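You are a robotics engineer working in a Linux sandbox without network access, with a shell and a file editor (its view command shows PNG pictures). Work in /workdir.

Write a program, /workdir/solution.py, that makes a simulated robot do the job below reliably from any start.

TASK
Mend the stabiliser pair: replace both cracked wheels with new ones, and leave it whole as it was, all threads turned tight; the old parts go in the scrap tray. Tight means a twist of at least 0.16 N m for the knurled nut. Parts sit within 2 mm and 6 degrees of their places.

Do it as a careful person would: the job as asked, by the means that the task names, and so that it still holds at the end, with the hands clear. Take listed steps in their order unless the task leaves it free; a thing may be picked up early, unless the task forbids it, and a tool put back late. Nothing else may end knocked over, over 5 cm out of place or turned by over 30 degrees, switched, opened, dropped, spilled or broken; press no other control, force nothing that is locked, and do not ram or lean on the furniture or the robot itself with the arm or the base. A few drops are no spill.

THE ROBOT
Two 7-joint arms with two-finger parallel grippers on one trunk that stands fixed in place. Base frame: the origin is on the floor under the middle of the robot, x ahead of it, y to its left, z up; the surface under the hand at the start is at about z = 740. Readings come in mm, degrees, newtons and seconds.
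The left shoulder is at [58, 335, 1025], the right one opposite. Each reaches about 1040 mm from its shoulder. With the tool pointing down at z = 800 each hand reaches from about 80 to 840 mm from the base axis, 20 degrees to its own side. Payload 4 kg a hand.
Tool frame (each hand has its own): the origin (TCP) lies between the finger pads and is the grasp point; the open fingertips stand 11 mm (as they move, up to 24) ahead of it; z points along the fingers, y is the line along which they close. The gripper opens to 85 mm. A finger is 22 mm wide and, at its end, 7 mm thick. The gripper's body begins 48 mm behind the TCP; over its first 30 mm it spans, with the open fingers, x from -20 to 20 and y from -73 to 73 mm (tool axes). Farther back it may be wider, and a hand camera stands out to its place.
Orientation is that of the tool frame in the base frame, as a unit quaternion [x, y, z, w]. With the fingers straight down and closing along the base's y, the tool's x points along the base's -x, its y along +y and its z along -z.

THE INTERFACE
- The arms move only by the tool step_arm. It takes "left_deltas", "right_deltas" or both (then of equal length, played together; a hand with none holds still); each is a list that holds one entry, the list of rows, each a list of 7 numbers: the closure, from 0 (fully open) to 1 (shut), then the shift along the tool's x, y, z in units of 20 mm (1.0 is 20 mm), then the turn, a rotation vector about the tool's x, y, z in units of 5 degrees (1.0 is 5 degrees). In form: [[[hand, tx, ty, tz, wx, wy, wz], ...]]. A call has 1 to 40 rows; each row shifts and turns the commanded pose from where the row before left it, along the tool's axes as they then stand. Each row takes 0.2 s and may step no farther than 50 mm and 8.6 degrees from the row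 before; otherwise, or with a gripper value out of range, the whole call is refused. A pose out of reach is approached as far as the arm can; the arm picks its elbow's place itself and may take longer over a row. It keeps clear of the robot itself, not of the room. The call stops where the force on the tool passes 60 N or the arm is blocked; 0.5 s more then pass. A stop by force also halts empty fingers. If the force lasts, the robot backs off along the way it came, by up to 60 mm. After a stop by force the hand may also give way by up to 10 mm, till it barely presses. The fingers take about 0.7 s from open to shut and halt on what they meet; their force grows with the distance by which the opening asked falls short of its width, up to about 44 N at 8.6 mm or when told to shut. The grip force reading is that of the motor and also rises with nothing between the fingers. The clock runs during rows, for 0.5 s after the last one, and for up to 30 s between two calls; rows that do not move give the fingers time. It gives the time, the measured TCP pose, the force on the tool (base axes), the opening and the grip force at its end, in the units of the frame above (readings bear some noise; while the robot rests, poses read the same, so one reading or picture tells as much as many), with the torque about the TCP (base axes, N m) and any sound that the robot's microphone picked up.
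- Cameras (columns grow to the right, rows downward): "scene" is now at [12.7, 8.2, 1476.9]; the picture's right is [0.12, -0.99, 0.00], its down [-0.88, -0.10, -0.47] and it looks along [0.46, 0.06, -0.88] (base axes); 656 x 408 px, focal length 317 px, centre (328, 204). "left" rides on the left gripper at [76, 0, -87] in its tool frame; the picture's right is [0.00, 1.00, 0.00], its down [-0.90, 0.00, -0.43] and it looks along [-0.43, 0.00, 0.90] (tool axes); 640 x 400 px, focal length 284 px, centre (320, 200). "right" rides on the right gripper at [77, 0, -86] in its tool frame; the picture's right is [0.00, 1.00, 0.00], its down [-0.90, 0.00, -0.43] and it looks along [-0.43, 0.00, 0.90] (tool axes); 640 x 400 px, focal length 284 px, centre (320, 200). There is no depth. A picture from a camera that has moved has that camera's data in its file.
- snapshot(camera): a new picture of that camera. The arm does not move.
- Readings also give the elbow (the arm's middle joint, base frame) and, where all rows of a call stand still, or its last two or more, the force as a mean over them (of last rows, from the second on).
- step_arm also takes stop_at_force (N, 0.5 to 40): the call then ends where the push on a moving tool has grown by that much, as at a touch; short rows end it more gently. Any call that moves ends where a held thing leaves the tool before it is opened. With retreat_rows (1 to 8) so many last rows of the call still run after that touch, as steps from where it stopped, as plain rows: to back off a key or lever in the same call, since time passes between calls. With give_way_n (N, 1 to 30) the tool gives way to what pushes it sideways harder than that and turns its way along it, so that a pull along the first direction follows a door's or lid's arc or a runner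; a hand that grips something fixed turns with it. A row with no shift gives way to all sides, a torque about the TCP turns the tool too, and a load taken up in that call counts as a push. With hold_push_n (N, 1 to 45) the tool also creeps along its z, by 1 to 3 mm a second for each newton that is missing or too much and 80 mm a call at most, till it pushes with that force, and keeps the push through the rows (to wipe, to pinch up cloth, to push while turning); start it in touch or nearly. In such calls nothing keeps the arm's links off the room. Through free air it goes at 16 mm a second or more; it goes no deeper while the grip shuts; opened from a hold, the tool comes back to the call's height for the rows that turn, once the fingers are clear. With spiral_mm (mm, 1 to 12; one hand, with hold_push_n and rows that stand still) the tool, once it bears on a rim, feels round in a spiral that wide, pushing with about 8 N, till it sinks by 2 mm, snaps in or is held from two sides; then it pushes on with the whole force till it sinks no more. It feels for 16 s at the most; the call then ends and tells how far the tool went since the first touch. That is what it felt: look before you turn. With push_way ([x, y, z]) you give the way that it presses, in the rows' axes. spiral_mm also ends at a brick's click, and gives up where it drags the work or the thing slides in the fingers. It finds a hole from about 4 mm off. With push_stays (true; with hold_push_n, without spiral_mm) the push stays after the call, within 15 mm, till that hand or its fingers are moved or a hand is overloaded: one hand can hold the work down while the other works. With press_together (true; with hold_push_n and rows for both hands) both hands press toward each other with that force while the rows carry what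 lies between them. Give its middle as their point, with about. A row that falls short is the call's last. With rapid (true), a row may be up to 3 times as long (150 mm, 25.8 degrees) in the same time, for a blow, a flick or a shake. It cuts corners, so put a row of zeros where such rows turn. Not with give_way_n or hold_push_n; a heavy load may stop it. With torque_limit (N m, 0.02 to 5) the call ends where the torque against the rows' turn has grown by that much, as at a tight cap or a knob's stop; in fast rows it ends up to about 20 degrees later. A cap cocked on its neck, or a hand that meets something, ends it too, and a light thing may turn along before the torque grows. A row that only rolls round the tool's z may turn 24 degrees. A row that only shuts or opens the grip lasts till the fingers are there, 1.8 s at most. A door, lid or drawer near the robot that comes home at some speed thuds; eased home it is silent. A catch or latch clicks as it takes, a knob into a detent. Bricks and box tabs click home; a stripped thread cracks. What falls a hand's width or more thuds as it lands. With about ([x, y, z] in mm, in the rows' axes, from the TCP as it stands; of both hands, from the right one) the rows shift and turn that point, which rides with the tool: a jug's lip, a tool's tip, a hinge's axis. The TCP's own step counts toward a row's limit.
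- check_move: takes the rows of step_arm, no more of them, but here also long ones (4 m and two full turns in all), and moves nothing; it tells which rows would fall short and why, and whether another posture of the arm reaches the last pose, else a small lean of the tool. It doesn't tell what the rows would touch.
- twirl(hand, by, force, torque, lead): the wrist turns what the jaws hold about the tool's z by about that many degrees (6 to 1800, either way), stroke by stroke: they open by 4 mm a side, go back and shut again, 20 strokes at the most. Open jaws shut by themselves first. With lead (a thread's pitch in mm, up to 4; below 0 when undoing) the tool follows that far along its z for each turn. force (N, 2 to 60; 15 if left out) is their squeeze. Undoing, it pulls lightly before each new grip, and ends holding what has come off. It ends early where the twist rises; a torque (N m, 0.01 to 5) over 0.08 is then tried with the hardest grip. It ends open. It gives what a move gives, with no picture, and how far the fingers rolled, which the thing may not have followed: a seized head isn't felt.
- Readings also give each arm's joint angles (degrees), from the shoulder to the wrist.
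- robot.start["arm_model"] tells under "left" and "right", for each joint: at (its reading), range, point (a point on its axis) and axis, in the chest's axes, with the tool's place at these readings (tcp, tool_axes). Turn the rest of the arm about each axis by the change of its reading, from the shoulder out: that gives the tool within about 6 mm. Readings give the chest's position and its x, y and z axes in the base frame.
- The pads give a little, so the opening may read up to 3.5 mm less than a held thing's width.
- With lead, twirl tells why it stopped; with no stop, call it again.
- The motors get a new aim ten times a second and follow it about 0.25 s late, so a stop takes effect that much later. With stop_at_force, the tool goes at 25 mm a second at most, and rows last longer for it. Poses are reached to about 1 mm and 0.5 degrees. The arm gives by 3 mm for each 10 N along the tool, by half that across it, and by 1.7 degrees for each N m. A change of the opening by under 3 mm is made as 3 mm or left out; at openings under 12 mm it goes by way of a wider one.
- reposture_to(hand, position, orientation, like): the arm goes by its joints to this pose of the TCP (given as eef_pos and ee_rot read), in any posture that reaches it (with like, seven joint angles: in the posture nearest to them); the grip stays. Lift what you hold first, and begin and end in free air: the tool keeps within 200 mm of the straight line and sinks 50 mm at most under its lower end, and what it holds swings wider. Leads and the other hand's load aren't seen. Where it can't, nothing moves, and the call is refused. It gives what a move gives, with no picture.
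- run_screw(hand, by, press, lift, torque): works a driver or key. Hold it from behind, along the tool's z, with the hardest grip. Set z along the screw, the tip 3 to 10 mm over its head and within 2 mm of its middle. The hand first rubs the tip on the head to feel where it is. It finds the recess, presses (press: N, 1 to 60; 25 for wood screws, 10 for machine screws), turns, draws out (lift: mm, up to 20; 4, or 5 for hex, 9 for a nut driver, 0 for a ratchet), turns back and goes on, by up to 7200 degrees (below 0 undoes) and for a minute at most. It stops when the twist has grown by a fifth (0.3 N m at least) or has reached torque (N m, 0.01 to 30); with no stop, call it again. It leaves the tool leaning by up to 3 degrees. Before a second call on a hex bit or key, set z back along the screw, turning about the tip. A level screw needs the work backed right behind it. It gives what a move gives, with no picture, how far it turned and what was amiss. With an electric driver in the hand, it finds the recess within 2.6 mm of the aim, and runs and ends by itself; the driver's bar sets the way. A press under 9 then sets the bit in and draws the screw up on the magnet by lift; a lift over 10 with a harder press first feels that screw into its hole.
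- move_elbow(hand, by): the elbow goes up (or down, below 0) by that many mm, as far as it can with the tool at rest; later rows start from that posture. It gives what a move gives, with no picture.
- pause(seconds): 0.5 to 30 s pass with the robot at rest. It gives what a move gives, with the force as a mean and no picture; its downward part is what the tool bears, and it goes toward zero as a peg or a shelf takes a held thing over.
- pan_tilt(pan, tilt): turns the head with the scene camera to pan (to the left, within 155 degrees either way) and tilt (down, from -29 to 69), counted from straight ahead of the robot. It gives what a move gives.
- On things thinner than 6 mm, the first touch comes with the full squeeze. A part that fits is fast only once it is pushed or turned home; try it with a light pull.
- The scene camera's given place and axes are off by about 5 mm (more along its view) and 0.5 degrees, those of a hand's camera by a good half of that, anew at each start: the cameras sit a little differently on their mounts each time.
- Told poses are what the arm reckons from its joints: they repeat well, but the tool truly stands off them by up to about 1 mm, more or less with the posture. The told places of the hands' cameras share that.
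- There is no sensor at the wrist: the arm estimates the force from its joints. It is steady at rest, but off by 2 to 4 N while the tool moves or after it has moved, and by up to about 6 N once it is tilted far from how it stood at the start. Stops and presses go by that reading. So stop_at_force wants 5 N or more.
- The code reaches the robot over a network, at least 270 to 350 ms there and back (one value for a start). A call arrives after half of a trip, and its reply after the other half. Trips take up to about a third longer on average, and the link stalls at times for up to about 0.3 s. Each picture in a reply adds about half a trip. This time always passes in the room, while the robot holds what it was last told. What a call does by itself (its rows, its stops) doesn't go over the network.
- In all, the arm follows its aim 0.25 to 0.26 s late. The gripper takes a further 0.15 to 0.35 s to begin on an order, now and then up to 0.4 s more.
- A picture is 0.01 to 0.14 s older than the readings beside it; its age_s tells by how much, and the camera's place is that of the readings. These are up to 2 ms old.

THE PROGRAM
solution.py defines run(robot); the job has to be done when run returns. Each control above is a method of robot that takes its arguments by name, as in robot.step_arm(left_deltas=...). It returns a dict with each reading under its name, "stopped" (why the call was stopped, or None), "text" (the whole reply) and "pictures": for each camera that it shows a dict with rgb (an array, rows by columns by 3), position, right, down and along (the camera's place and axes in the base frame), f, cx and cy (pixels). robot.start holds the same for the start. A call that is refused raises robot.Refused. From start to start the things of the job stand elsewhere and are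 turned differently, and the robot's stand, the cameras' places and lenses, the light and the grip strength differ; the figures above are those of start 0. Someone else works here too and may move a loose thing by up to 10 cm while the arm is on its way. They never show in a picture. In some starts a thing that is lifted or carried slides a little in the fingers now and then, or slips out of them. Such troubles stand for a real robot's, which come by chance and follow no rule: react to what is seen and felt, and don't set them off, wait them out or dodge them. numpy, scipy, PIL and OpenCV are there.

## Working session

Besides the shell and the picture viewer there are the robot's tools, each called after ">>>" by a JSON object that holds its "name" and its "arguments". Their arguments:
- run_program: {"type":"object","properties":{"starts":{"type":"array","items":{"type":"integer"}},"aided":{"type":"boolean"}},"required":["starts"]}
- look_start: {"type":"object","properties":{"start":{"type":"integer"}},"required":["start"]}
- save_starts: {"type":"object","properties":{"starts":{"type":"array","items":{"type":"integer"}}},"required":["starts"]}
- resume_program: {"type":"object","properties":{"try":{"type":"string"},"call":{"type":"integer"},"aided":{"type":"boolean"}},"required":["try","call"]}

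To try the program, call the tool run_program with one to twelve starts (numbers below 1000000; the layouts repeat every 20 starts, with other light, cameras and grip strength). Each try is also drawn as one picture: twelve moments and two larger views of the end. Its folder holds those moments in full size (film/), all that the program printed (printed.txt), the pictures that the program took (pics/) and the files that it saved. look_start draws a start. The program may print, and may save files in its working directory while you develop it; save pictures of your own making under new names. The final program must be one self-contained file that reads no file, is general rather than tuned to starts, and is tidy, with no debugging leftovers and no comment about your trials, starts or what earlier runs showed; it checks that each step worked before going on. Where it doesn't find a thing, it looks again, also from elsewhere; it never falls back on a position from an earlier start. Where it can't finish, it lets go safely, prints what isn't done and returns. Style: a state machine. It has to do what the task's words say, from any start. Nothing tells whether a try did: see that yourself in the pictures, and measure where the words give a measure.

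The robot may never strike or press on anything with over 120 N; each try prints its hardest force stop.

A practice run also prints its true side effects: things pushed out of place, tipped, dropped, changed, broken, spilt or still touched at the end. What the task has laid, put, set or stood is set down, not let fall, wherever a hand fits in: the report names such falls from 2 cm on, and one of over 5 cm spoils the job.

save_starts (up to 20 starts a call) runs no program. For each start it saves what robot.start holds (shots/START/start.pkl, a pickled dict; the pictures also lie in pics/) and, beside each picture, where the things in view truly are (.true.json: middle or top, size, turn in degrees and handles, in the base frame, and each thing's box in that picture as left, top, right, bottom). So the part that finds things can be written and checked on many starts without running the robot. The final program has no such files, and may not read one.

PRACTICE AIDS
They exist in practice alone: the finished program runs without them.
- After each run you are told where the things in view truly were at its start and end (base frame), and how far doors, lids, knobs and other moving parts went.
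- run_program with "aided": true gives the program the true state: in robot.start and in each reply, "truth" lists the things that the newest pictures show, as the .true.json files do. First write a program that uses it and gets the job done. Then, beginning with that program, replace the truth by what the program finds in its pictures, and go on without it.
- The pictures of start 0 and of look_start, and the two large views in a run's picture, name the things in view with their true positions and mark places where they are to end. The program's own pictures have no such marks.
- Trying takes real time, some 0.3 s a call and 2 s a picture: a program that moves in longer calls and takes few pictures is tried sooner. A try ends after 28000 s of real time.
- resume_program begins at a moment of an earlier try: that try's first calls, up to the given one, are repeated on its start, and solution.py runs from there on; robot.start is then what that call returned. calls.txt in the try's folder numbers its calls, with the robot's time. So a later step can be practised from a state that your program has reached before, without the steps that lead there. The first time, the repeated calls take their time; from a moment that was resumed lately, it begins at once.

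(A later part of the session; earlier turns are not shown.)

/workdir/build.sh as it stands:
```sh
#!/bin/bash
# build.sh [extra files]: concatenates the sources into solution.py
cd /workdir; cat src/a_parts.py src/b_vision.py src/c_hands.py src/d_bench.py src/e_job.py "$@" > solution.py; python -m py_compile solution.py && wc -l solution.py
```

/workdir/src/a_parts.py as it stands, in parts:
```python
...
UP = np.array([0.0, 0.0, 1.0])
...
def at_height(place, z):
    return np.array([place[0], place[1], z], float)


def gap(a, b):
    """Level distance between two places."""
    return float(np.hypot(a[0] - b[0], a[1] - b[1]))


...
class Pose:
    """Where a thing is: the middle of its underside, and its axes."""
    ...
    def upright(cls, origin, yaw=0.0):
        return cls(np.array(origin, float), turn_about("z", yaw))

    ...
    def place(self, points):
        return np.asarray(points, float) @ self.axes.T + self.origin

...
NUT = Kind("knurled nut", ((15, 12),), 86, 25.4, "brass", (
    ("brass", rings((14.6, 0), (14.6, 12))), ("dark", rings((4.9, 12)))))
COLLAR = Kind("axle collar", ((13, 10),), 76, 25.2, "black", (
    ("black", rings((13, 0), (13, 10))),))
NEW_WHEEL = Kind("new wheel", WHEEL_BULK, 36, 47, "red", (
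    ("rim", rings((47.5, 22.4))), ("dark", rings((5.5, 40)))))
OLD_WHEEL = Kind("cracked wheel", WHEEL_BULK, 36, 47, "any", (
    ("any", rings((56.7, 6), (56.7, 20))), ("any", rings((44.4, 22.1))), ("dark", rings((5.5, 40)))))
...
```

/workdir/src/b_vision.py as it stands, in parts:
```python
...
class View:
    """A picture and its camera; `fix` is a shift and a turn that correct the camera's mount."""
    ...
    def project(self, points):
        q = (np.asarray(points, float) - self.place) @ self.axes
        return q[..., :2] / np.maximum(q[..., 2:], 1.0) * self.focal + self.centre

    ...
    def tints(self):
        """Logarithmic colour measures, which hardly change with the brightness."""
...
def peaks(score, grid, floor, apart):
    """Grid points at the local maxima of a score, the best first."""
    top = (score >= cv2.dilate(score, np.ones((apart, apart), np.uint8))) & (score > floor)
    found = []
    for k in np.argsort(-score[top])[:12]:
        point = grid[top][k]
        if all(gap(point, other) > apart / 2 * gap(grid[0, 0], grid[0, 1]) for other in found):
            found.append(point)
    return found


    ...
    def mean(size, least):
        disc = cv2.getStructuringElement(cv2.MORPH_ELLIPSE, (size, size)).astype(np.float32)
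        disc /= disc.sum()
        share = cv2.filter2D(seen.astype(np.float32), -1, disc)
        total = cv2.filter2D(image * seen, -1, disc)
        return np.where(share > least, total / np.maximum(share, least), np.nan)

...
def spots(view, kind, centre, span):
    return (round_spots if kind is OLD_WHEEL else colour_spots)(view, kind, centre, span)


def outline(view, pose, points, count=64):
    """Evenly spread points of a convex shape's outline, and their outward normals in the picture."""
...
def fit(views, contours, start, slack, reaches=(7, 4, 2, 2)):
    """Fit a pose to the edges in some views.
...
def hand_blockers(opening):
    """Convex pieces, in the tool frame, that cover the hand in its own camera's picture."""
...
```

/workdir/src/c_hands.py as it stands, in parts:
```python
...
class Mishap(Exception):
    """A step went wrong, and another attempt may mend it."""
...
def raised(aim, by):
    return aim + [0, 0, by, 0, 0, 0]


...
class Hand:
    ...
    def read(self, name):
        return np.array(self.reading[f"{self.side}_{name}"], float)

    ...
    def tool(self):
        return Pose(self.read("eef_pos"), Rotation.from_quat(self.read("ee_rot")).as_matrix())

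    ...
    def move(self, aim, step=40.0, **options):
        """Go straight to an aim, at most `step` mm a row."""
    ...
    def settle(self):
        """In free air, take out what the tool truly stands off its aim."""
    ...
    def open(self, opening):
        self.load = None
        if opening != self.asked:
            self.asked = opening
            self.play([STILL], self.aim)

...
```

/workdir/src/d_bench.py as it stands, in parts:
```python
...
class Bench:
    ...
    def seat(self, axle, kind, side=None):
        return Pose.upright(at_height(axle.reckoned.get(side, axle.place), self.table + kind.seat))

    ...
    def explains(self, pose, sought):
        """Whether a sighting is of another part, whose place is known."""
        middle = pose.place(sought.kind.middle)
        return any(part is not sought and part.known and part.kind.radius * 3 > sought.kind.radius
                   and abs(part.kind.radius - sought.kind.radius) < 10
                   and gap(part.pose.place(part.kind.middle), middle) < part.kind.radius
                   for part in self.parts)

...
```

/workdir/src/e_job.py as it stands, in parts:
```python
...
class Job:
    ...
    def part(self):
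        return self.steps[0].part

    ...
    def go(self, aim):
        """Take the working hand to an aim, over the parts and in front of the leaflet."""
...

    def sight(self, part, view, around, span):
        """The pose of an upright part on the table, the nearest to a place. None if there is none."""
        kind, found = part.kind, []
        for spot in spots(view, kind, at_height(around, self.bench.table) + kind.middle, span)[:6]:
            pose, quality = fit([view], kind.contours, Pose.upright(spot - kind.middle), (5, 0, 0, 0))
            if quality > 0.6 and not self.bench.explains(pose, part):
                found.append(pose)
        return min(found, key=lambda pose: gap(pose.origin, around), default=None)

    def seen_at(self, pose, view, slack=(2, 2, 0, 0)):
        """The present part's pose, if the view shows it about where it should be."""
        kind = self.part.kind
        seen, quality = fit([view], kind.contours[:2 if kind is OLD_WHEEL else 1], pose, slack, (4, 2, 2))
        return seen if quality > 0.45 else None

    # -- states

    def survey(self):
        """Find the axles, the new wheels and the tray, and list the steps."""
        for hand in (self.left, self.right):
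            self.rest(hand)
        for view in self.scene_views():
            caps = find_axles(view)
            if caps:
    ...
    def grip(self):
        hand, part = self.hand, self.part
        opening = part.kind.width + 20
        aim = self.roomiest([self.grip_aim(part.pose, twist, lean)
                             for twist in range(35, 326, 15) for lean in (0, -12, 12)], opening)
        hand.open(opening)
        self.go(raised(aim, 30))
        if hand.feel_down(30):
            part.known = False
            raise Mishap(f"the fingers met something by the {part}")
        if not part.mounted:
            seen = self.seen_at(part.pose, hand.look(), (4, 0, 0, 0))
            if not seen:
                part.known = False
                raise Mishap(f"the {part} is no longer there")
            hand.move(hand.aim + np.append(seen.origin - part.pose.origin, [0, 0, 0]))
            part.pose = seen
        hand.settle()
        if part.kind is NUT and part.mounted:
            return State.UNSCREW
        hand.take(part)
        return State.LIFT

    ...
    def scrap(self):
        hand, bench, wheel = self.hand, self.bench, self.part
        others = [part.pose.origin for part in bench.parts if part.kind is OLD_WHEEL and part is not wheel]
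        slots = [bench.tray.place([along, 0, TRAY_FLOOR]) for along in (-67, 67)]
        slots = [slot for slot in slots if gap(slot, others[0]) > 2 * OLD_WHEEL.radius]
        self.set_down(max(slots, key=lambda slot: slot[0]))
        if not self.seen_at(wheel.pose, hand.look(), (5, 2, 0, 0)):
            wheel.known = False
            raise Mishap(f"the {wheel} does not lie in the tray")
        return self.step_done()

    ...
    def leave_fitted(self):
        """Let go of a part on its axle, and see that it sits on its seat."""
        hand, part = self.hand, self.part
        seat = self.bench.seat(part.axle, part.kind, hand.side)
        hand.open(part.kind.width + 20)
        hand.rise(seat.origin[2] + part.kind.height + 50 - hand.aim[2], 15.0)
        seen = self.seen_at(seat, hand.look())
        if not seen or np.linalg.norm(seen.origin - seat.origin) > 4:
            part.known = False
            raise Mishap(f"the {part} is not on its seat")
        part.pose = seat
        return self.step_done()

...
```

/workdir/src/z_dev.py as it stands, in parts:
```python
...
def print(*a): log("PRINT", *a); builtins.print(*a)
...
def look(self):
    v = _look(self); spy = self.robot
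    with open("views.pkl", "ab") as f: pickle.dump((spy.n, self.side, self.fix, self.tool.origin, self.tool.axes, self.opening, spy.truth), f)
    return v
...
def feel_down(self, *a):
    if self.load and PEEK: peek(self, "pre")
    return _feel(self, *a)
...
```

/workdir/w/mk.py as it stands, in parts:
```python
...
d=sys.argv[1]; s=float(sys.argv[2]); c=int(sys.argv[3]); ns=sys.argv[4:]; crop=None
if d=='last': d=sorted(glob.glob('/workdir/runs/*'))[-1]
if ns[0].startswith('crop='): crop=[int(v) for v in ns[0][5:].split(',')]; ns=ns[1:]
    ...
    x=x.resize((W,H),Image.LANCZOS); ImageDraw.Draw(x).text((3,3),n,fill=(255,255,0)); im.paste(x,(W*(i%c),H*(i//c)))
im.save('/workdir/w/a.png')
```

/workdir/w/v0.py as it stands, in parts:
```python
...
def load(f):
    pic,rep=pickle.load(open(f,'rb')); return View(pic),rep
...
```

>>> {"name": "run_program", "arguments": {"starts": [0,1], "aided": true}}

```text
start 0: the program ran to its end; ended at 804 s after 420 calls; force stops 0; side effects: none; picture: runs/010_start0/film.png
truly, at the start (base frame, mm): new red wheel middle [298.0, 306.0, 760.0], turned -97.0 degrees; axle collar middle [395.0, 135.0, 821.0], turned -90.0 degrees; new red wheel middle [433.0, 492.0, 760.0], turned -118.0 degrees; axle collar middle [395.0, -35.0, 821.0], turned -90.0 degrees; knurled nut middle [395.0, 135.0, 832.0], turned -90.0 degrees; end cap middle [395.0, 135.0, 848.0], turned -90.0 degrees; knurled nut middle [395.0, -35.0, 832.0], turned -90.0 degrees; end cap middle [395.0, -35.0, 848.0], turned -90.0 degrees; cracked wheel middle [395.0, 135.0, 796.0], turned -90.0 degrees; cracked wheel middle [395.0, -35.0, 796.0], turned -90.0 degrees; scrap tray top [432.0, -317.0, 744.0], turned -93.0 degrees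; scrap tray middle [432.0, -317.0, 758.0], turned -93.0 degrees; leaflet middle [713.0, 147.0, 873.0], turned -90.0 degrees
truly, at the end (base frame, mm): new red wheel middle [395.0, -35.0, 796.0], turned -141.0 degrees; axle collar middle [235.0, 91.0, 745.0], turned -30.0 degrees; new red wheel middle [395.0, 135.0, 796.0], turned -172.0 degrees; axle collar middle [395.0, -35.0, 821.0], turned -92.0 degrees; knurled nut middle [272.0, 191.0, 746.0], turned 72.0 degrees; end cap middle [273.0, 130.0, 749.0], turned -79.0 degrees; knurled nut middle [272.0, -90.0, 746.0], turned 64.0 degrees; end cap middle [273.0, -30.0, 749.0], turned -77.0 degrees; cracked wheel middle [364.0, -306.0, 764.0], turned -138.0 degrees; cracked wheel middle [496.0, -313.0, 764.0], turned -129.0 degrees; scrap tray top [432.0, -317.0, 744.0], turned -93.0 degrees
SLIDE_ON: the axle collar of the right axle is not on its seat
GRIP: the axle collar of the right axle is no longer there
GRIP: the axle collar of the right axle is no longer there
FIND: the axle collar of the right axle is not in view
GRIP: the axle collar of the right axle is no longer there
FIND: the axle collar of the right axle is not in view
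FIND: the axle collar of the right axle is not in view
FIND: the axle collar of the right axle is not in view
Not done: fit the axle collar of the right axle.
Not done: fit the axle collar of the left axle.
Not done: fit the knurled nut of the right axle.
Not done: fit the knurled nut of the left axle.
Not done: fit the end cap of the right axle.
Not done: fit the end cap of the left axle.
end t 803.9 calls 420

start 1: the program ran to its end; ended at 787 s after 405 calls; force stops 0; side effects: none; picture: runs/010_start1/film.png
truly, at the start (base frame, mm): new red wheel middle [325.0, 160.0, 760.0], turned -1.0 degrees; axle collar middle [395.0, -15.0, 821.0], turned -90.0 degrees; new red wheel middle [622.0, 157.0, 760.0], turned -119.0 degrees; axle collar middle [395.0, -185.0, 821.0], turned -90.0 degrees; knurled nut middle [395.0, -15.0, 832.0], turned -90.0 degrees; end cap middle [395.0, -15.0, 848.0], turned -90.0 degrees; knurled nut middle [395.0, -185.0, 832.0], turned -90.0 degrees; end cap middle [395.0, -185.0, 848.0], turned -90.0 degrees; cracked wheel middle [395.0, -15.0, 796.0], turned -90.0 degrees; cracked wheel middle [395.0, -185.0, 796.0], turned -90.0 degrees; scrap tray top [409.0, -482.0, 744.0], turned -118.0 degrees; leaflet middle [712.0, -161.0, 873.0], turned -90.0 degrees; scrap tray middle [409.0, -482.0, 758.0], turned -118.0 degrees
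truly, at the end (base frame, mm): new red wheel middle [395.0, -185.0, 796.0], turned -25.0 degrees; axle collar middle [235.0, 99.0, 745.0], turned -66.0 degrees; new red wheel middle [395.0, -15.0, 796.0], turned -73.0 degrees; axle collar middle [395.0, -185.0, 821.0], turned -90.0 degrees; knurled nut middle [273.0, 59.0, 746.0], turned 79.0 degrees; end cap middle [273.0, -1.0, 749.0], turned -76.0 degrees; knurled nut middle [273.0, -120.0, 746.0], turned 85.0 degrees; end cap middle [273.0, -180.0, 749.0], turned -63.0 degrees; cracked wheel middle [345.0, -445.0, 764.0], turned -155.0 degrees; cracked wheel middle [465.0, -507.0, 764.0], turned -137.0 degrees; scrap tray top [409.0, -482.0, 744.0], turned -118.0 degrees; scrap tray middle [409.0, -482.0, 758.0], turned -118.0 degrees
FIND: the axle collar of the right axle is not in view
SLIDE_ON: the axle collar of the right axle is not on its seat
FIND: the axle collar of the right axle is not in view
FIND: the axle collar of the right axle is not in view
FIND: the axle collar of the right axle is not in view
FIND: the axle collar of the right axle is not in view
FIND: the axle collar of the right axle is not in view
FIND: the axle collar of the right axle is not in view
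Not done: fit the axle collar of the right axle.
Not done: fit the axle collar of the left axle.
Not done: fit the knurled nut of the right axle.
Not done: fit the knurled nut of the left axle.
Not done: fit the end cap of the right axle.
Not done: fit the end cap of the left axle.
end t 787.2 calls 405
```

```bash
cd /workdir && ls -l --time-style=full-iso runs/010_start*/{log.txt,solution.py} | cut -c30-; for s in 0 1; do echo; grep -E "HELD|PRINT|spiral|heard|left the tool" runs/010_start$s/log.txt | cut -c1-150 | head -34; done; grep -n -A75 "== FIND fit the axle collar" runs/010_start1/log.txt | grep -E "fit |==|PRINT" | head -40 | cut -c1-130
```

```text
2 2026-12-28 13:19:07.603275775 +0000 runs/010_start0/log.txt
0 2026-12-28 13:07:38.294615915 +0000 runs/010_start0/solution.py
6 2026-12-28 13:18:48.492934138 +0000 runs/010_start1/log.txt
0 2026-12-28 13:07:37.703855842 +0000 runs/010_start1/solution.py

    HELD grip end cap off(tool) [-1.4, 0.1, 0.5] tilt 0 z 848.0
 58 t106 r n9 c1.00 d[0.0, 0.0, -25.0] w0  p [394.2, -33.7, 890.8] F [-0.3, -0.9, -2.3] T 0.1 o 22.1 q7 49.0  ['heard: pop']
    HELD pre end cap off(tool) [-1.8, 1.0, -0.7] tilt 0 z 792.0
    HELD grip knurled nut off(tool) [-0.7, -0.7, -0.6] tilt 1 z 846.0
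    HELD pre knurled nut off(tool) [-0.4, 0.4, 0.4] tilt 1 z 789.0
    HELD grip axle collar off(tool) [-1.4, 0.8, -0.0] tilt 0 z 821.0
    HELD pre axle collar off(tool) [-2.1, 0.5, -0.2] tilt 0 z 787.0
    HELD grip cracked wheel off(tool) [-1.4, 0.5, -0.0] tilt 0 z 796.0
    HELD pre cracked wheel off(tool) [-1.7, 0.1, -0.0] tilt 0 z 806.0
    HELD grip end cap off(tool) [-1.3, 0.2, 0.5] tilt 0 z 848.0
 179 t346 r n9 c1.00 d[0.0, 0.0, -25.0] w0  p [393.9, 135.8, 889.6] F [-0.4, 1.3, -1.9] T 0.11 o 21.6 q7 42.2  ['heard: pop']
    HELD pre end cap off(tool) [-1.8, 0.5, -0.1] tilt 0 z 791.0
    HELD grip knurled nut off(tool) [-0.7, -0.8, -0.5] tilt 1 z 846.0
    HELD pre knurled nut off(tool) [-0.8, -0.3, 0.0] tilt 1 z 788.0
    HELD grip axle collar off(tool) [-1.3, 0.6, -0.0] tilt 0 z 821.0
    HELD pre axle collar off(tool) [-1.3, -0.1, -0.5] tilt 0 z 787.0
    HELD grip cracked wheel off(tool) [-1.3, 0.5, -0.0] tilt 0 z 796.0
    HELD pre cracked wheel off(tool) [-1.5, -0.1, 5.0] tilt 0 z 802.0
    HELD grip new wheel off(tool) [0.3, -0.4, -0.1] tilt 0 z 760.0
    HELD pre new wheel off(tool) [-1.1, -0.6, 0.2] tilt 0 z 879.0
    HELD grip new wheel off(tool) [-0.5, -0.7, -0.0] tilt 0 z 760.0
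    HELD pre new wheel off(tool) [-0.9, -0.7, 0.2] tilt 0 z 879.0
    HELD grip axle collar off(tool) [-0.6, 0.4, -0.0] tilt 0 z 745.0
    HELD pre axle collar off(tool) [-1.0, 0.1, -0.3] tilt 0 z 865.0
 366 t697 r n3 c1.00 d[0.0, 0.0, 0.0] w0 {'hold_push_n': 8, 'spiral_mm': 4} p [394.4, -35.6, 841.4] F [-0.1, 1.0, 1.7] T 0.09 o 26.0 q7 37.3 it sank a
    HELD pre axle collar off(tool) [-0.9, 0.4, 0.2] tilt 0 z 821.0
PRINT SLIDE_ON: the axle collar of the right axle is not on its seat
PRINT GRIP: the axle collar of the right axle is no longer there
PRINT GRIP: the axle collar of the right axle is no longer there
PRINT FIND: the axle collar of the right axle is not in view
PRINT GRIP: the axle collar of the right axle is no longer there
PRINT FIND: the axle collar of the right axle is not in view
PRINT FIND: the axle collar of the right axle is not in view
PRINT FIND: the axle collar of the right axle is not in view

    HELD grip end cap off(tool) [-0.5, -1.0, 1.0] tilt 0 z 848.0
 57 t107 r n9 c1.00 d[0.0, 0.0, -25.0] w0  p [395.2, -184.5, 891.4] F [0.9, 1.7, -1.3] T -0.07 o 22.1 q7 41.3  ['heard: pop']
    HELD pre end cap off(tool) [-0.3, -1.0, 0.3] tilt 0 z 791.0
    HELD grip knurled nut off(tool) [0.2, -0.3, 0.2] tilt 0 z 846.0
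    HELD pre knurled nut off(tool) [-0.3, -1.4, -0.4] tilt 0 z 789.0
    HELD grip axle collar off(tool) [-0.5, -0.4, 0.5] tilt 0 z 821.0
    HELD pre axle collar off(tool) [-0.5, -1.2, 0.0] tilt 0 z 787.0
    HELD grip cracked wheel off(tool) [-0.5, -0.2, 0.5] tilt 0 z 796.0
    HELD pre cracked wheel off(tool) [-1.1, -1.6, 0.7] tilt 0 z 804.0
    HELD grip end cap off(tool) [-0.2, -0.7, 1.0] tilt 0 z 848.0
 183 t357 r n9 c1.00 d[0.0, 0.0, -25.0] w0  p [395.3, -14.0, 890.7] F [1.8, 0.1, -1.7] T -0.12 o 22.1 q7 30.7  ['heard: pop']
    HELD pre end cap off(tool) [-1.0, -0.8, 0.3] tilt 0 z 791.0
    HELD grip knurled nut off(tool) [0.8, 0.4, 0.5] tilt 0 z 846.0
    HELD pre knurled nut off(tool) [-1.4, -1.0, 0.1] tilt 0 z 789.0
    HELD grip axle collar off(tool) [-0.2, -0.7, 0.5] tilt 0 z 821.0
    HELD pre axle collar off(tool) [-0.7, -0.8, 0.3] tilt 0 z 787.0
    HELD grip cracked wheel off(tool) [-0.2, -0.5, 0.5] tilt 0 z 796.0
    HELD pre cracked wheel off(tool) [-0.5, -0.8, 0.3] tilt 0 z 805.0
    HELD grip new wheel off(tool) [-1.3, -0.1, 0.5] tilt 0 z 760.0
    HELD pre new wheel off(tool) [-1.3, 0.3, 0.4] tilt 0 z 879.0
    HELD grip new wheel off(tool) [-0.3, -0.1, 0.6] tilt 0 z 760.0
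    HELD pre new wheel off(tool) [-1.8, -0.1, 0.5] tilt 0 z 879.0
 346 t670 l n3 c1.00 d[0.0, 0.0, 0.0] w0 {'hold_push_n': 8, 'spiral_mm': 4} p [393.4, -19.3, 825.5] F [0.4, -1.0, 0.8] T 0.29 o 35.9 q7 39.6 it sank a
    HELD pre new wheel off(tool) [-0.5, 0.4, 0.7] tilt 0 z 796.0
PRINT FIND: the axle collar of the right axle is not in view
    HELD grip axle collar off(tool) [-0.6, -0.5, 0.5] tilt 0 z 745.0
    HELD pre axle collar off(tool) [-0.1, -1.1, 0.9] tilt 0 z 863.0
PRINT SLIDE_ON: the axle collar of the right axle is not on its seat
PRINT FIND: the axle collar of the right axle is not in view
PRINT FIND: the axle collar of the right axle is not in view
PRINT FIND: the axle collar of the right axle is not in view
PRINT FIND: the axle collar of the right axle is not in view
PRINT FIND: the axle collar of the right axle is not in view
PRINT FIND: the axle collar of the right axle is not in view
461:== FIND fit the axle collar of the right axle t 681.7
465-    fit black [367.4, -222.3, 740.5] -> [368.2, -220.6, 740.5] tilt 0 q 0.34
468-    fit black [173.2, 110.1, 740.5] -> [168.5, 111.3, 740.5] tilt 0 q 0.31
469-PRINT FIND: the axle collar of the right axle is not in view
470-== RECOVER fit the axle collar of the right axle t 693.4
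471-== CHOOSE fit the axle collar of the right axle t 693.4
472:== FIND fit the axle collar of the right axle t 693.4
475-    fit black [371.7, -241.8, 740.5] -> [376.5, -242.8, 740.5] tilt 0 q 0.33
476-    fit black [274.2, -57.6, 740.5] -> [273.1, -59.1, 740.5] tilt 0 q 1.0
477-== GRIP fit the axle collar of the right axle t 698.4
482-    fit black [273.1, -59.1, 740.5] -> [273.3, -59.1, 740.5] tilt 0 q 0.5
489-== LIFT fit the axle collar of the right axle t 710.5
491-== SLIDE_ON fit the axle collar of the right axle t 712.3
501-    fit black [395.5, -184.5, 816.5] -> [395.4, -186.2, 812.4] tilt 0 q 0.93
502-PRINT SLIDE_ON: the axle collar of the right axle is not on its seat
503-== RECOVER fit the axle collar of the right axle t 724.3
504-== CHOOSE fit the axle collar of the right axle t 724.3
505:== FIND fit the axle collar of the right axle t 724.3
509-    fit black [581.0, -213.5, 740.5] -> [577.4, -217.1, 740.5] tilt 0 q 0.38
510-    fit black [279.8, -176.6, 740.5] -> [273.4, -181.1, 740.5] tilt 0 q 0.59
511-    fit black [396.8, -220.0, 740.5] -> [402.6, -222.1, 740.5] tilt 0 q 0.42
514-    fit black [176.7, -171.5, 740.5] -> [170.3, -169.2, 740.5] tilt 0 q 0.31
515-    fit black [176.7, 45.2, 740.5] -> [170.9, 55.1, 740.5] tilt 0 q 0.43
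516-    fit black [178.8, -442.3, 740.5] -> [170.7, -440.7, 740.5] tilt 0 q 0.36
517-PRINT FIND: the axle collar of the right axle is not in view
518-== RECOVER fit the axle collar of the right axle t 732.5
519-== CHOOSE fit the axle collar of the right axle t 732.5
520:== FIND fit the axle collar of the right axle t 732.5
523-    fit black [581.0, -213.5, 740.5] -> [577.0, -216.3, 740.5] tilt 0 q 0.33
524-    fit black [279.8, -176.6, 740.5] -> [273.4, -181.0, 740.5] tilt 0 q 0.62
525-    fit black [394.7, -215.6, 740.5] -> [394.4, -212.9, 740.5] tilt 0 q 0.36
528-    fit black [176.7, 43.0, 740.5] -> [169.7, 44.8, 740.5] tilt 0 q 0.5
529-    fit black [176.7, -171.5, 740.5] -> [170.2, -169.0, 740.5] tilt 0 q 0.39
530-PRINT FIND: the axle collar of the right axle is not in view
531-== RECOVER fit the axle collar of the right axle t 742.5
532-== CHOOSE fit the axle collar of the right axle t 742.5
533:== FIND fit the axle collar of the right axle t 742.5
536-    fit black [572.3, -213.5, 740.5] -> [577.0, -216.8, 740.5] tilt 0 q 0.39
537-    fit black [279.8, -176.6, 740.5] -> [273.6, -181.0, 740.5] tilt 0 q 0.61
538-    fit black [394.7, -215.6, 740.5] -> [395.2, -212.9, 740.5] tilt 0 q 0.32
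```

```bash
cd /workdir && cat > w/lib.py <<'E'
import pickle,json,glob,time,sys,os
exec(''.join(open('/workdir/src/'+f).read() for f in ('a_parts.py','b_vision.py','c_hands.py','d_bench.py','e_job.py')))
np.set_printoptions(suppress=True,precision=2,linewidth=200)
def picture(d,n,cam):
    p=json.load(open(f'{d}/pics/{n:03d}_{cam}.json')); p['rgb']=cv2.imread(f'{d}/pics/{n:03d}_{cam}.png')[...,::-1].copy(); return p
def metas(d):
    d=glob.glob('/workdir/runs/'+d+'*')[0]; out={}
    with open(d+'/views.pkl','rb') as f:
        while True:
            try: m=pickle.load(f)
            except EOFError: return out
            out[m[0]]=(d,)+m
def view(m):
    d,n,side,fix,o,a,w,truth=m; tool=Pose(o,a)
    v=View(picture(d,n,side),fix,[tool.place(b) for b in hand_blockers(w)]); v.tool=tool; v.truth=truth; v.n=n; v.opening=w; v.side=side; return v
TN={NEW_WHEEL:'new red wheel'}
def true(truth,kind):
    return [(np.array(t['centre'],float)-UP*kind.height/2,t['tilt'],t['yaw']) for t in truth if t['name']==TN.get(kind,kind.name) and 'centre' in t]
def tile(v,contours,pose,half=None,size=250,label='',tint=None):
    px=v.project(pose.place(contours[0][1])); c=px.mean(0).astype(int); half=half or int(np.abs(px-c).max()*1.45)+4; s=size/(2*half)
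    rgb=v.rgb.astype(np.float32)
    if tint: t=v.tints[tint]; t0=t[np.clip(c[1],0,399),np.clip(c[0],0,639)]; rgb=np.repeat(((t-t0)*100+170)[...,None],3,2).astype(np.float32)
    rgb[...,0]+=30*(1-v.clear)
    im=cv2.resize(cv2.getRectSubPix(rgb,(2*half,2*half),tuple(map(float,c))),(size,size),interpolation=cv2.INTER_CUBIC).clip(0,255).astype(np.uint8)
    for k,pts in contours:
        for u in v.project(pose.place(outline(v,pose,pts)[0]))[::2]: cv2.circle(im,tuple(np.round((u-c+half)*s-.5).astype(int)),1 if size>400 else 0,(0,255,255),-1)
    cv2.putText(im,label,(2,12),0,0.4,(255,255,0)); return im
def sheet(tiles,cols,out='/workdir/w/a.png'):
    tiles=list(tiles)+[np.zeros_like(tiles[0])]*(-len(tiles)%cols)
    cv2.imwrite(out,np.vstack([np.hstack(tiles[i:i+cols]) for i in range(0,len(tiles),cols)])[...,::-1])
E
cat > w/t8.py <<'E'
exec(open('w/lib.py').read())
T=[]
for r in ('010_start0','010_start1'):
    M=metas(r); ns=[n for n in M if n>345][:9]
    for n in ns:
        v=view(M[n]); c=[t for t in true(v.truth,COLLAR)]
        if not c: continue
        o=min(c,key=lambda t:gap(t[0],v.tool.origin))[0]
        if gap(o,v.tool.origin)>30: continue
        p,q=fit([v],COLLAR.contours,Pose.upright(o),(3,0,0,0))
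        T.append(tile(v,COLLAR.contours,Pose.upright(o),size=200,label=f'{n} q{q:.2f} w{v.opening}'))
sheet(T,6)
E
python w/t8.py
```

```text
Traceback (most recent call last):
  File "/workdir/w/t8.py", line 6, in <module>
    v=view(M[n]); c=[t for t in true(v.truth,COLLAR)]
  File "<string>", line 15, in view
  File "<string>", line 5, in picture
FileNotFoundError: [Errno 2] No such file or directory: '/workdir/runs/010_start0/pics/349_right.json'
```

View /workdir/w/a.png

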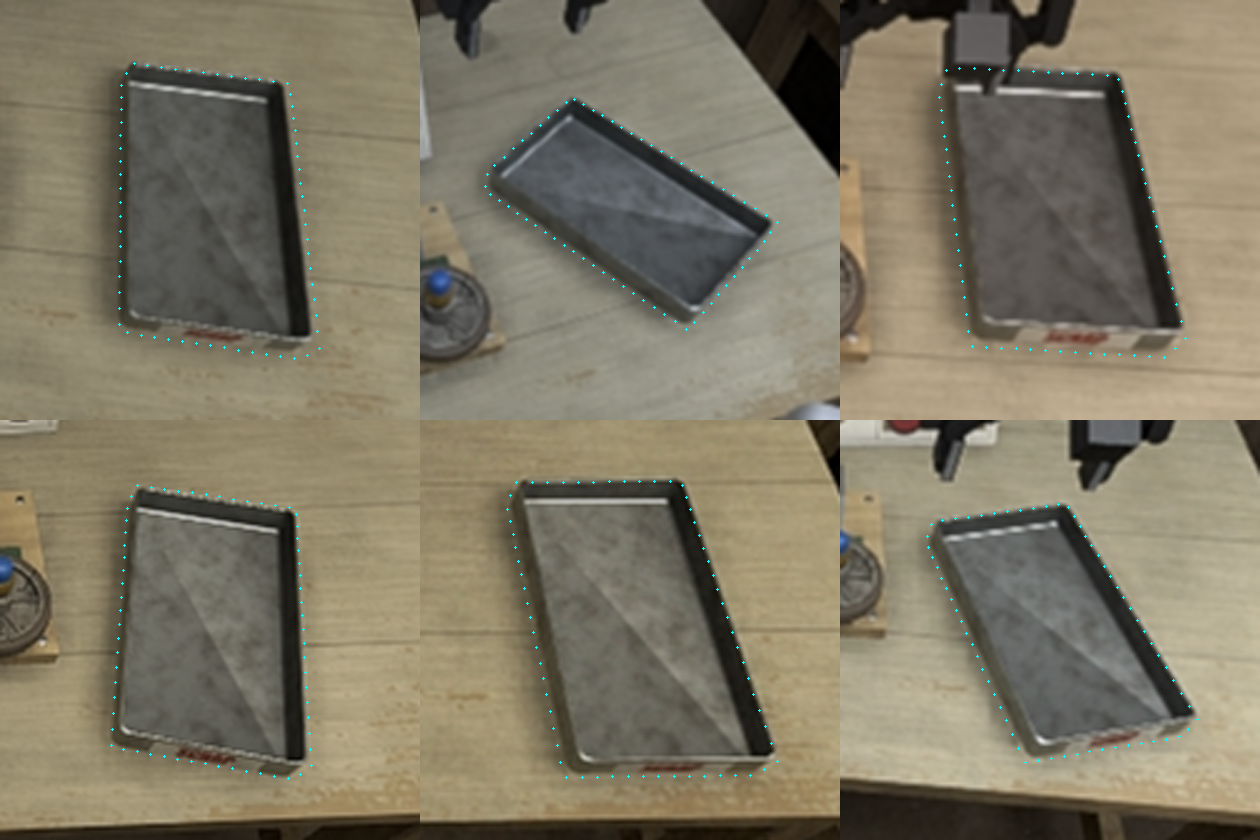

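```bash
cd /workdir && ls runs/010_start0/pics | grep png | tr '\n' ' ' | cut -c1-1500; echo; grep snapshot runs/010_start0/log.txt | awk '{printf "%s ",$1}'; ls runs/010_start0 runs/010_start0/pics | head -20; du -sh runs/010_start0
```

```text
000_left.png 000_right.png 000_scene.png 007_scene.png 009_left.png 012_left.png 014_left.png 017_left.png 019_left.png 022_left.png 035_right.png 037_right.png 040_right.png 042_right.png 045_right.png 047_right.png 060_scene.png 062_scene.png 072_right.png 076_scene.png 080_right.png 159_right.png 162_scene.png 166_right.png 176_right.png 179_scene.png 183_right.png 195_right.png 201_right.png 205_right.png 212_right.png 215_scene.png 219_right.png 294_right.png 297_scene.png 301_right.png 311_right.png 315_scene.png 319_right.png 329_right.png 335_right.png 339_right.png 344_left.png 350_left.png 354_left.png 362_left.png 366_left.png 370_left.png 375_left.png 378_left.png 384_left.png 388_left.png 394_right.png 398_right.png 404_right.png 409_right.png 412_right.png 417_right.png 420_right.png 422_right.png 427_right.png 430_right.png 432_right.png 438_right.png 441_right.png 443_right.png 445_right.png 447_right.png 452_right.png 455_right.png 457_right.png 460_right.png 462_right.png 464_right.png 466_right.png 

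5 7 9 11 13 15 17 27 29 31 33 35 37 47 49 57 60 64 129 132 136 145 148 152 163 168 172 178 181 185 254 257 261 271 274 278 288 293 297 302 307 311 319 323 327 331 334 340 344 349 353 359 364 367 371 374 376 381 384 386 391 394 396 398 400 405 408 410 412 414 416 418 runs/010_start0:
calls.txt
film
film.png
log.txt
pics
printed.txt
solution.py
views.pkl

runs/010_start0/pics:
000_left.json
000_left.png
000_right.json
000_right.png
000_scene.json
000_scene.png
007_scene.json
007_scene.png
009_left.json
34M	runs/010_start0
```

```bash
cd /workdir && python - <<'E'
s=open('w/lib.py').read()
s=s.replace("            out[m[0]]=(d,)+m","            out[m[0]]=(d,files[len(out)])+m")
s=s.replace("[0]; out={}","[0]; out={}; files=sorted(int(os.path.basename(f).split('_')[0]) for f in glob.glob(d+'/pics/*.png') if 'scene' not in f and '/000_' not in f)")
s=s.replace("d,n,side,fix,o,a,w,truth=m","d,k,n,side,fix,o,a,w,truth=m").replace("picture(d,n,side),fix","picture(d,k,side),fix")
open('w/lib.py','w').write(s)
E
python w/t8.py
```

```text
(no output)
```

View /workdir/w/a.png

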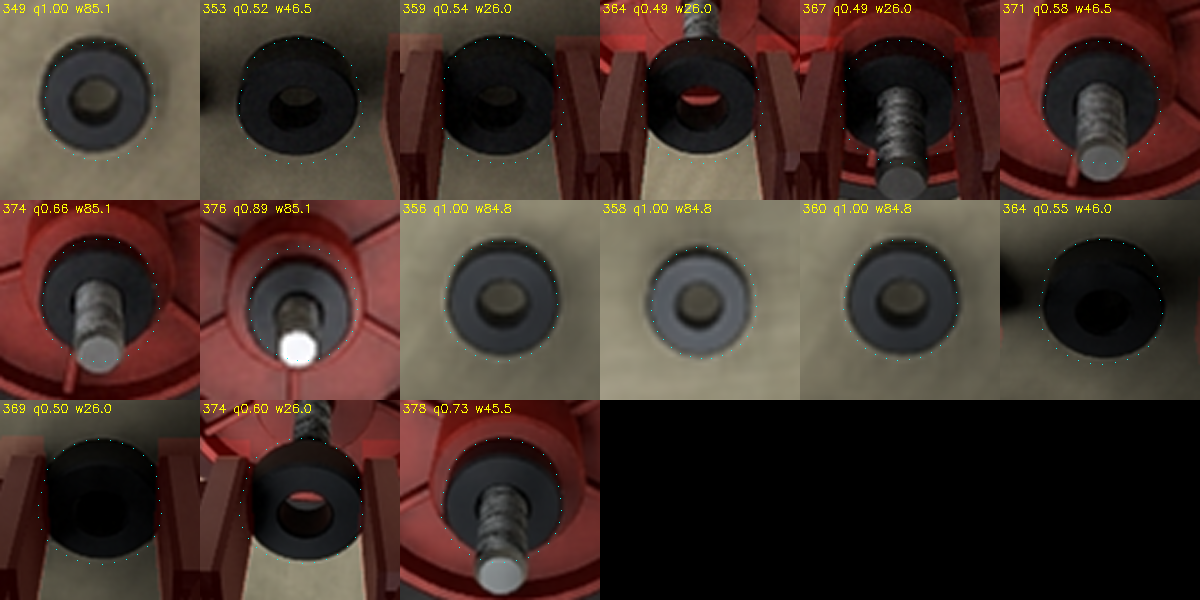

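```bash
cd /workdir && grep -E "fit rim" runs/010_start0/log.txt | cut -c1-100 | head -12; python - <<'E'
s=open('src/e_job.py').read()
i=s.index('    def sight('); j=s.index('    # -- states')
s=s[:i]+'''    def sight(self, part, view, around, span):
        """The pose of an upright part on the table, the nearest to a place. None if there is none."""
        kind = part.kind
        places = spots(view, kind, at_height(around, self.bench.table) + kind.middle, span)
        for place in sorted(places, key=lambda place: gap(place, around)):
            pose, quality = fit([view], kind.contours, Pose.upright(place - kind.middle), (5, 0, 0, 0))
            if quality > 0.65 and not self.bench.explains(pose, part):
                return pose
        return None

    def seen_at(self, pose, view, slack=1.0):
        """The present part's pose, if the view shows it about where it should be."""
        kind = self.part.kind
        seen, quality = fit([view], kind.contours[:2 if kind is OLD_WHEEL else 1], pose,
                            (slack, 0, 0, 0), (2 + slack, 2, 2))
        return seen if quality > 0.4 and gap(seen.origin, pose.origin) < 2 + 1.5 * slack else None

'''+s[j:]
i=s.index('        self.go(raised(aim, 30))'); j=s.index('        hand.settle()\n        if part.kind is NUT')
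s=s[:i]+'''        self.go(raised(aim, 36))
        if not part.mounted:
            seen = self.seen_at(part.pose, hand.look(), 3)
            if not seen:
                part.known = False
                raise Mishap(f"the {part} is no longer there")
            hand.move(hand.aim + np.append(seen.origin - part.pose.origin, [0, 0, 0]))
            part.pose = seen
        if hand.feel_down(36):
            part.known = False
            raise Mishap(f"the fingers met something by the {part}")
'''+s[j:]
s=s.replace("self.seen_at(wheel.pose, hand.look(), (5, 2, 0, 0))","self.seen_at(wheel.pose, hand.look(), 5)")
s=s.replace('''        seen = self.seen_at(seat, hand.look())
        if not seen or np.linalg.norm(seen.origin - seat.origin) > 4:
''','''        if not self.seen_at(seat, hand.look()):
''')
open('src/e_job.py','w').write(s)
s=open('src/b_vision.py').read()
s=s.replace("np.argsort(-score[top])[:12]","np.argsort(-score[top])[:30]")
open('src/b_vision.py','w').write(s)
E
cat > w/t9.py <<'E'
exec(open('w/lib.py').read())
M=metas('010_start1')
for n in (356,358,360):
    v=view(M[n]); o=min(true(v.truth,COLLAR),key=lambda t:gap(t[0],v.tool.origin))[0]
    sp=spots(v,COLLAR,o+COLLAR.middle,200); print(n,len(sp),[round(gap(s,o)) for s in sp])
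E
python w/t9.py; ./build.sh src/z_dev.py
```

```text
    fit rim [437.9, 490.8, 740.0] -> [433.6, 489.5, 740.0] tilt 0 q 1.0
    fit rim [303.3, 308.7, 740.0] -> [299.6, 304.3, 740.0] tilt 0 q 1.0
    fit rim [437.9, 490.8, 740.0] -> [433.6, 489.5, 740.0] tilt 0 q 1.0
    fit rim [303.3, 308.7, 740.0] -> [299.6, 304.3, 740.0] tilt 0 q 1.0
    fit rim [296.7, 309.3, 740.0] -> [297.2, 305.2, 740.0] tilt 0 q 1.0
    fit rim [297.2, 305.2, 740.0] -> [296.9, 305.3, 740.0] tilt 0 q 0.73
    fit rim [393.9, -35.2, 776.0] -> [393.5, -34.7, 775.5] tilt 0 q 0.95
    fit rim [430.7, 494.5, 740.0] -> [433.1, 491.3, 740.0] tilt 0 q 0.88
    fit rim [433.1, 491.3, 740.0] -> [432.9, 491.2, 740.0] tilt 0 q 0.7
    fit rim [393.9, 134.4, 776.0] -> [393.5, 134.7, 775.7] tilt 0 q 1.0
356 20 [117, 206, 145, 112, 103, 4, 202, 172, 198, 113, 187, 209, 225, 224, 163, 163, 202, 166, 60, 151]
358 24 [207, 198, 99, 110, 128, 127, 112, 158, 178, 209, 164, 139, 220, 114, 81, 4, 93, 119, 172, 116, 103, 154, 180, 58]
360 18 [120, 203, 114, 143, 206, 4, 103, 114, 113, 222, 207, 163, 224, 227, 165, 204, 168, 61]
1223 solution.py
```

```bash
cd /workdir && sed -i 's/76, 25.2, "black"/76, 25.2, "grey"/' src/a_parts.py && python w/t9.py; ./build.sh src/z_dev.py
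```

```text
356 15 [124, 60, 122, 204, 140, 112, 219, 195, 204, 118, 102, 2, 169, 167, 200]
358 25 [62, 120, 207, 166, 134, 108, 2, 134, 81, 82, 101, 147, 112, 132, 120, 195, 114, 125, 221, 178, 150, 158, 210, 188, 163]
360 15 [124, 60, 121, 204, 207, 139, 112, 219, 195, 113, 102, 2, 169, 200, 167]
1223 solution.py
```

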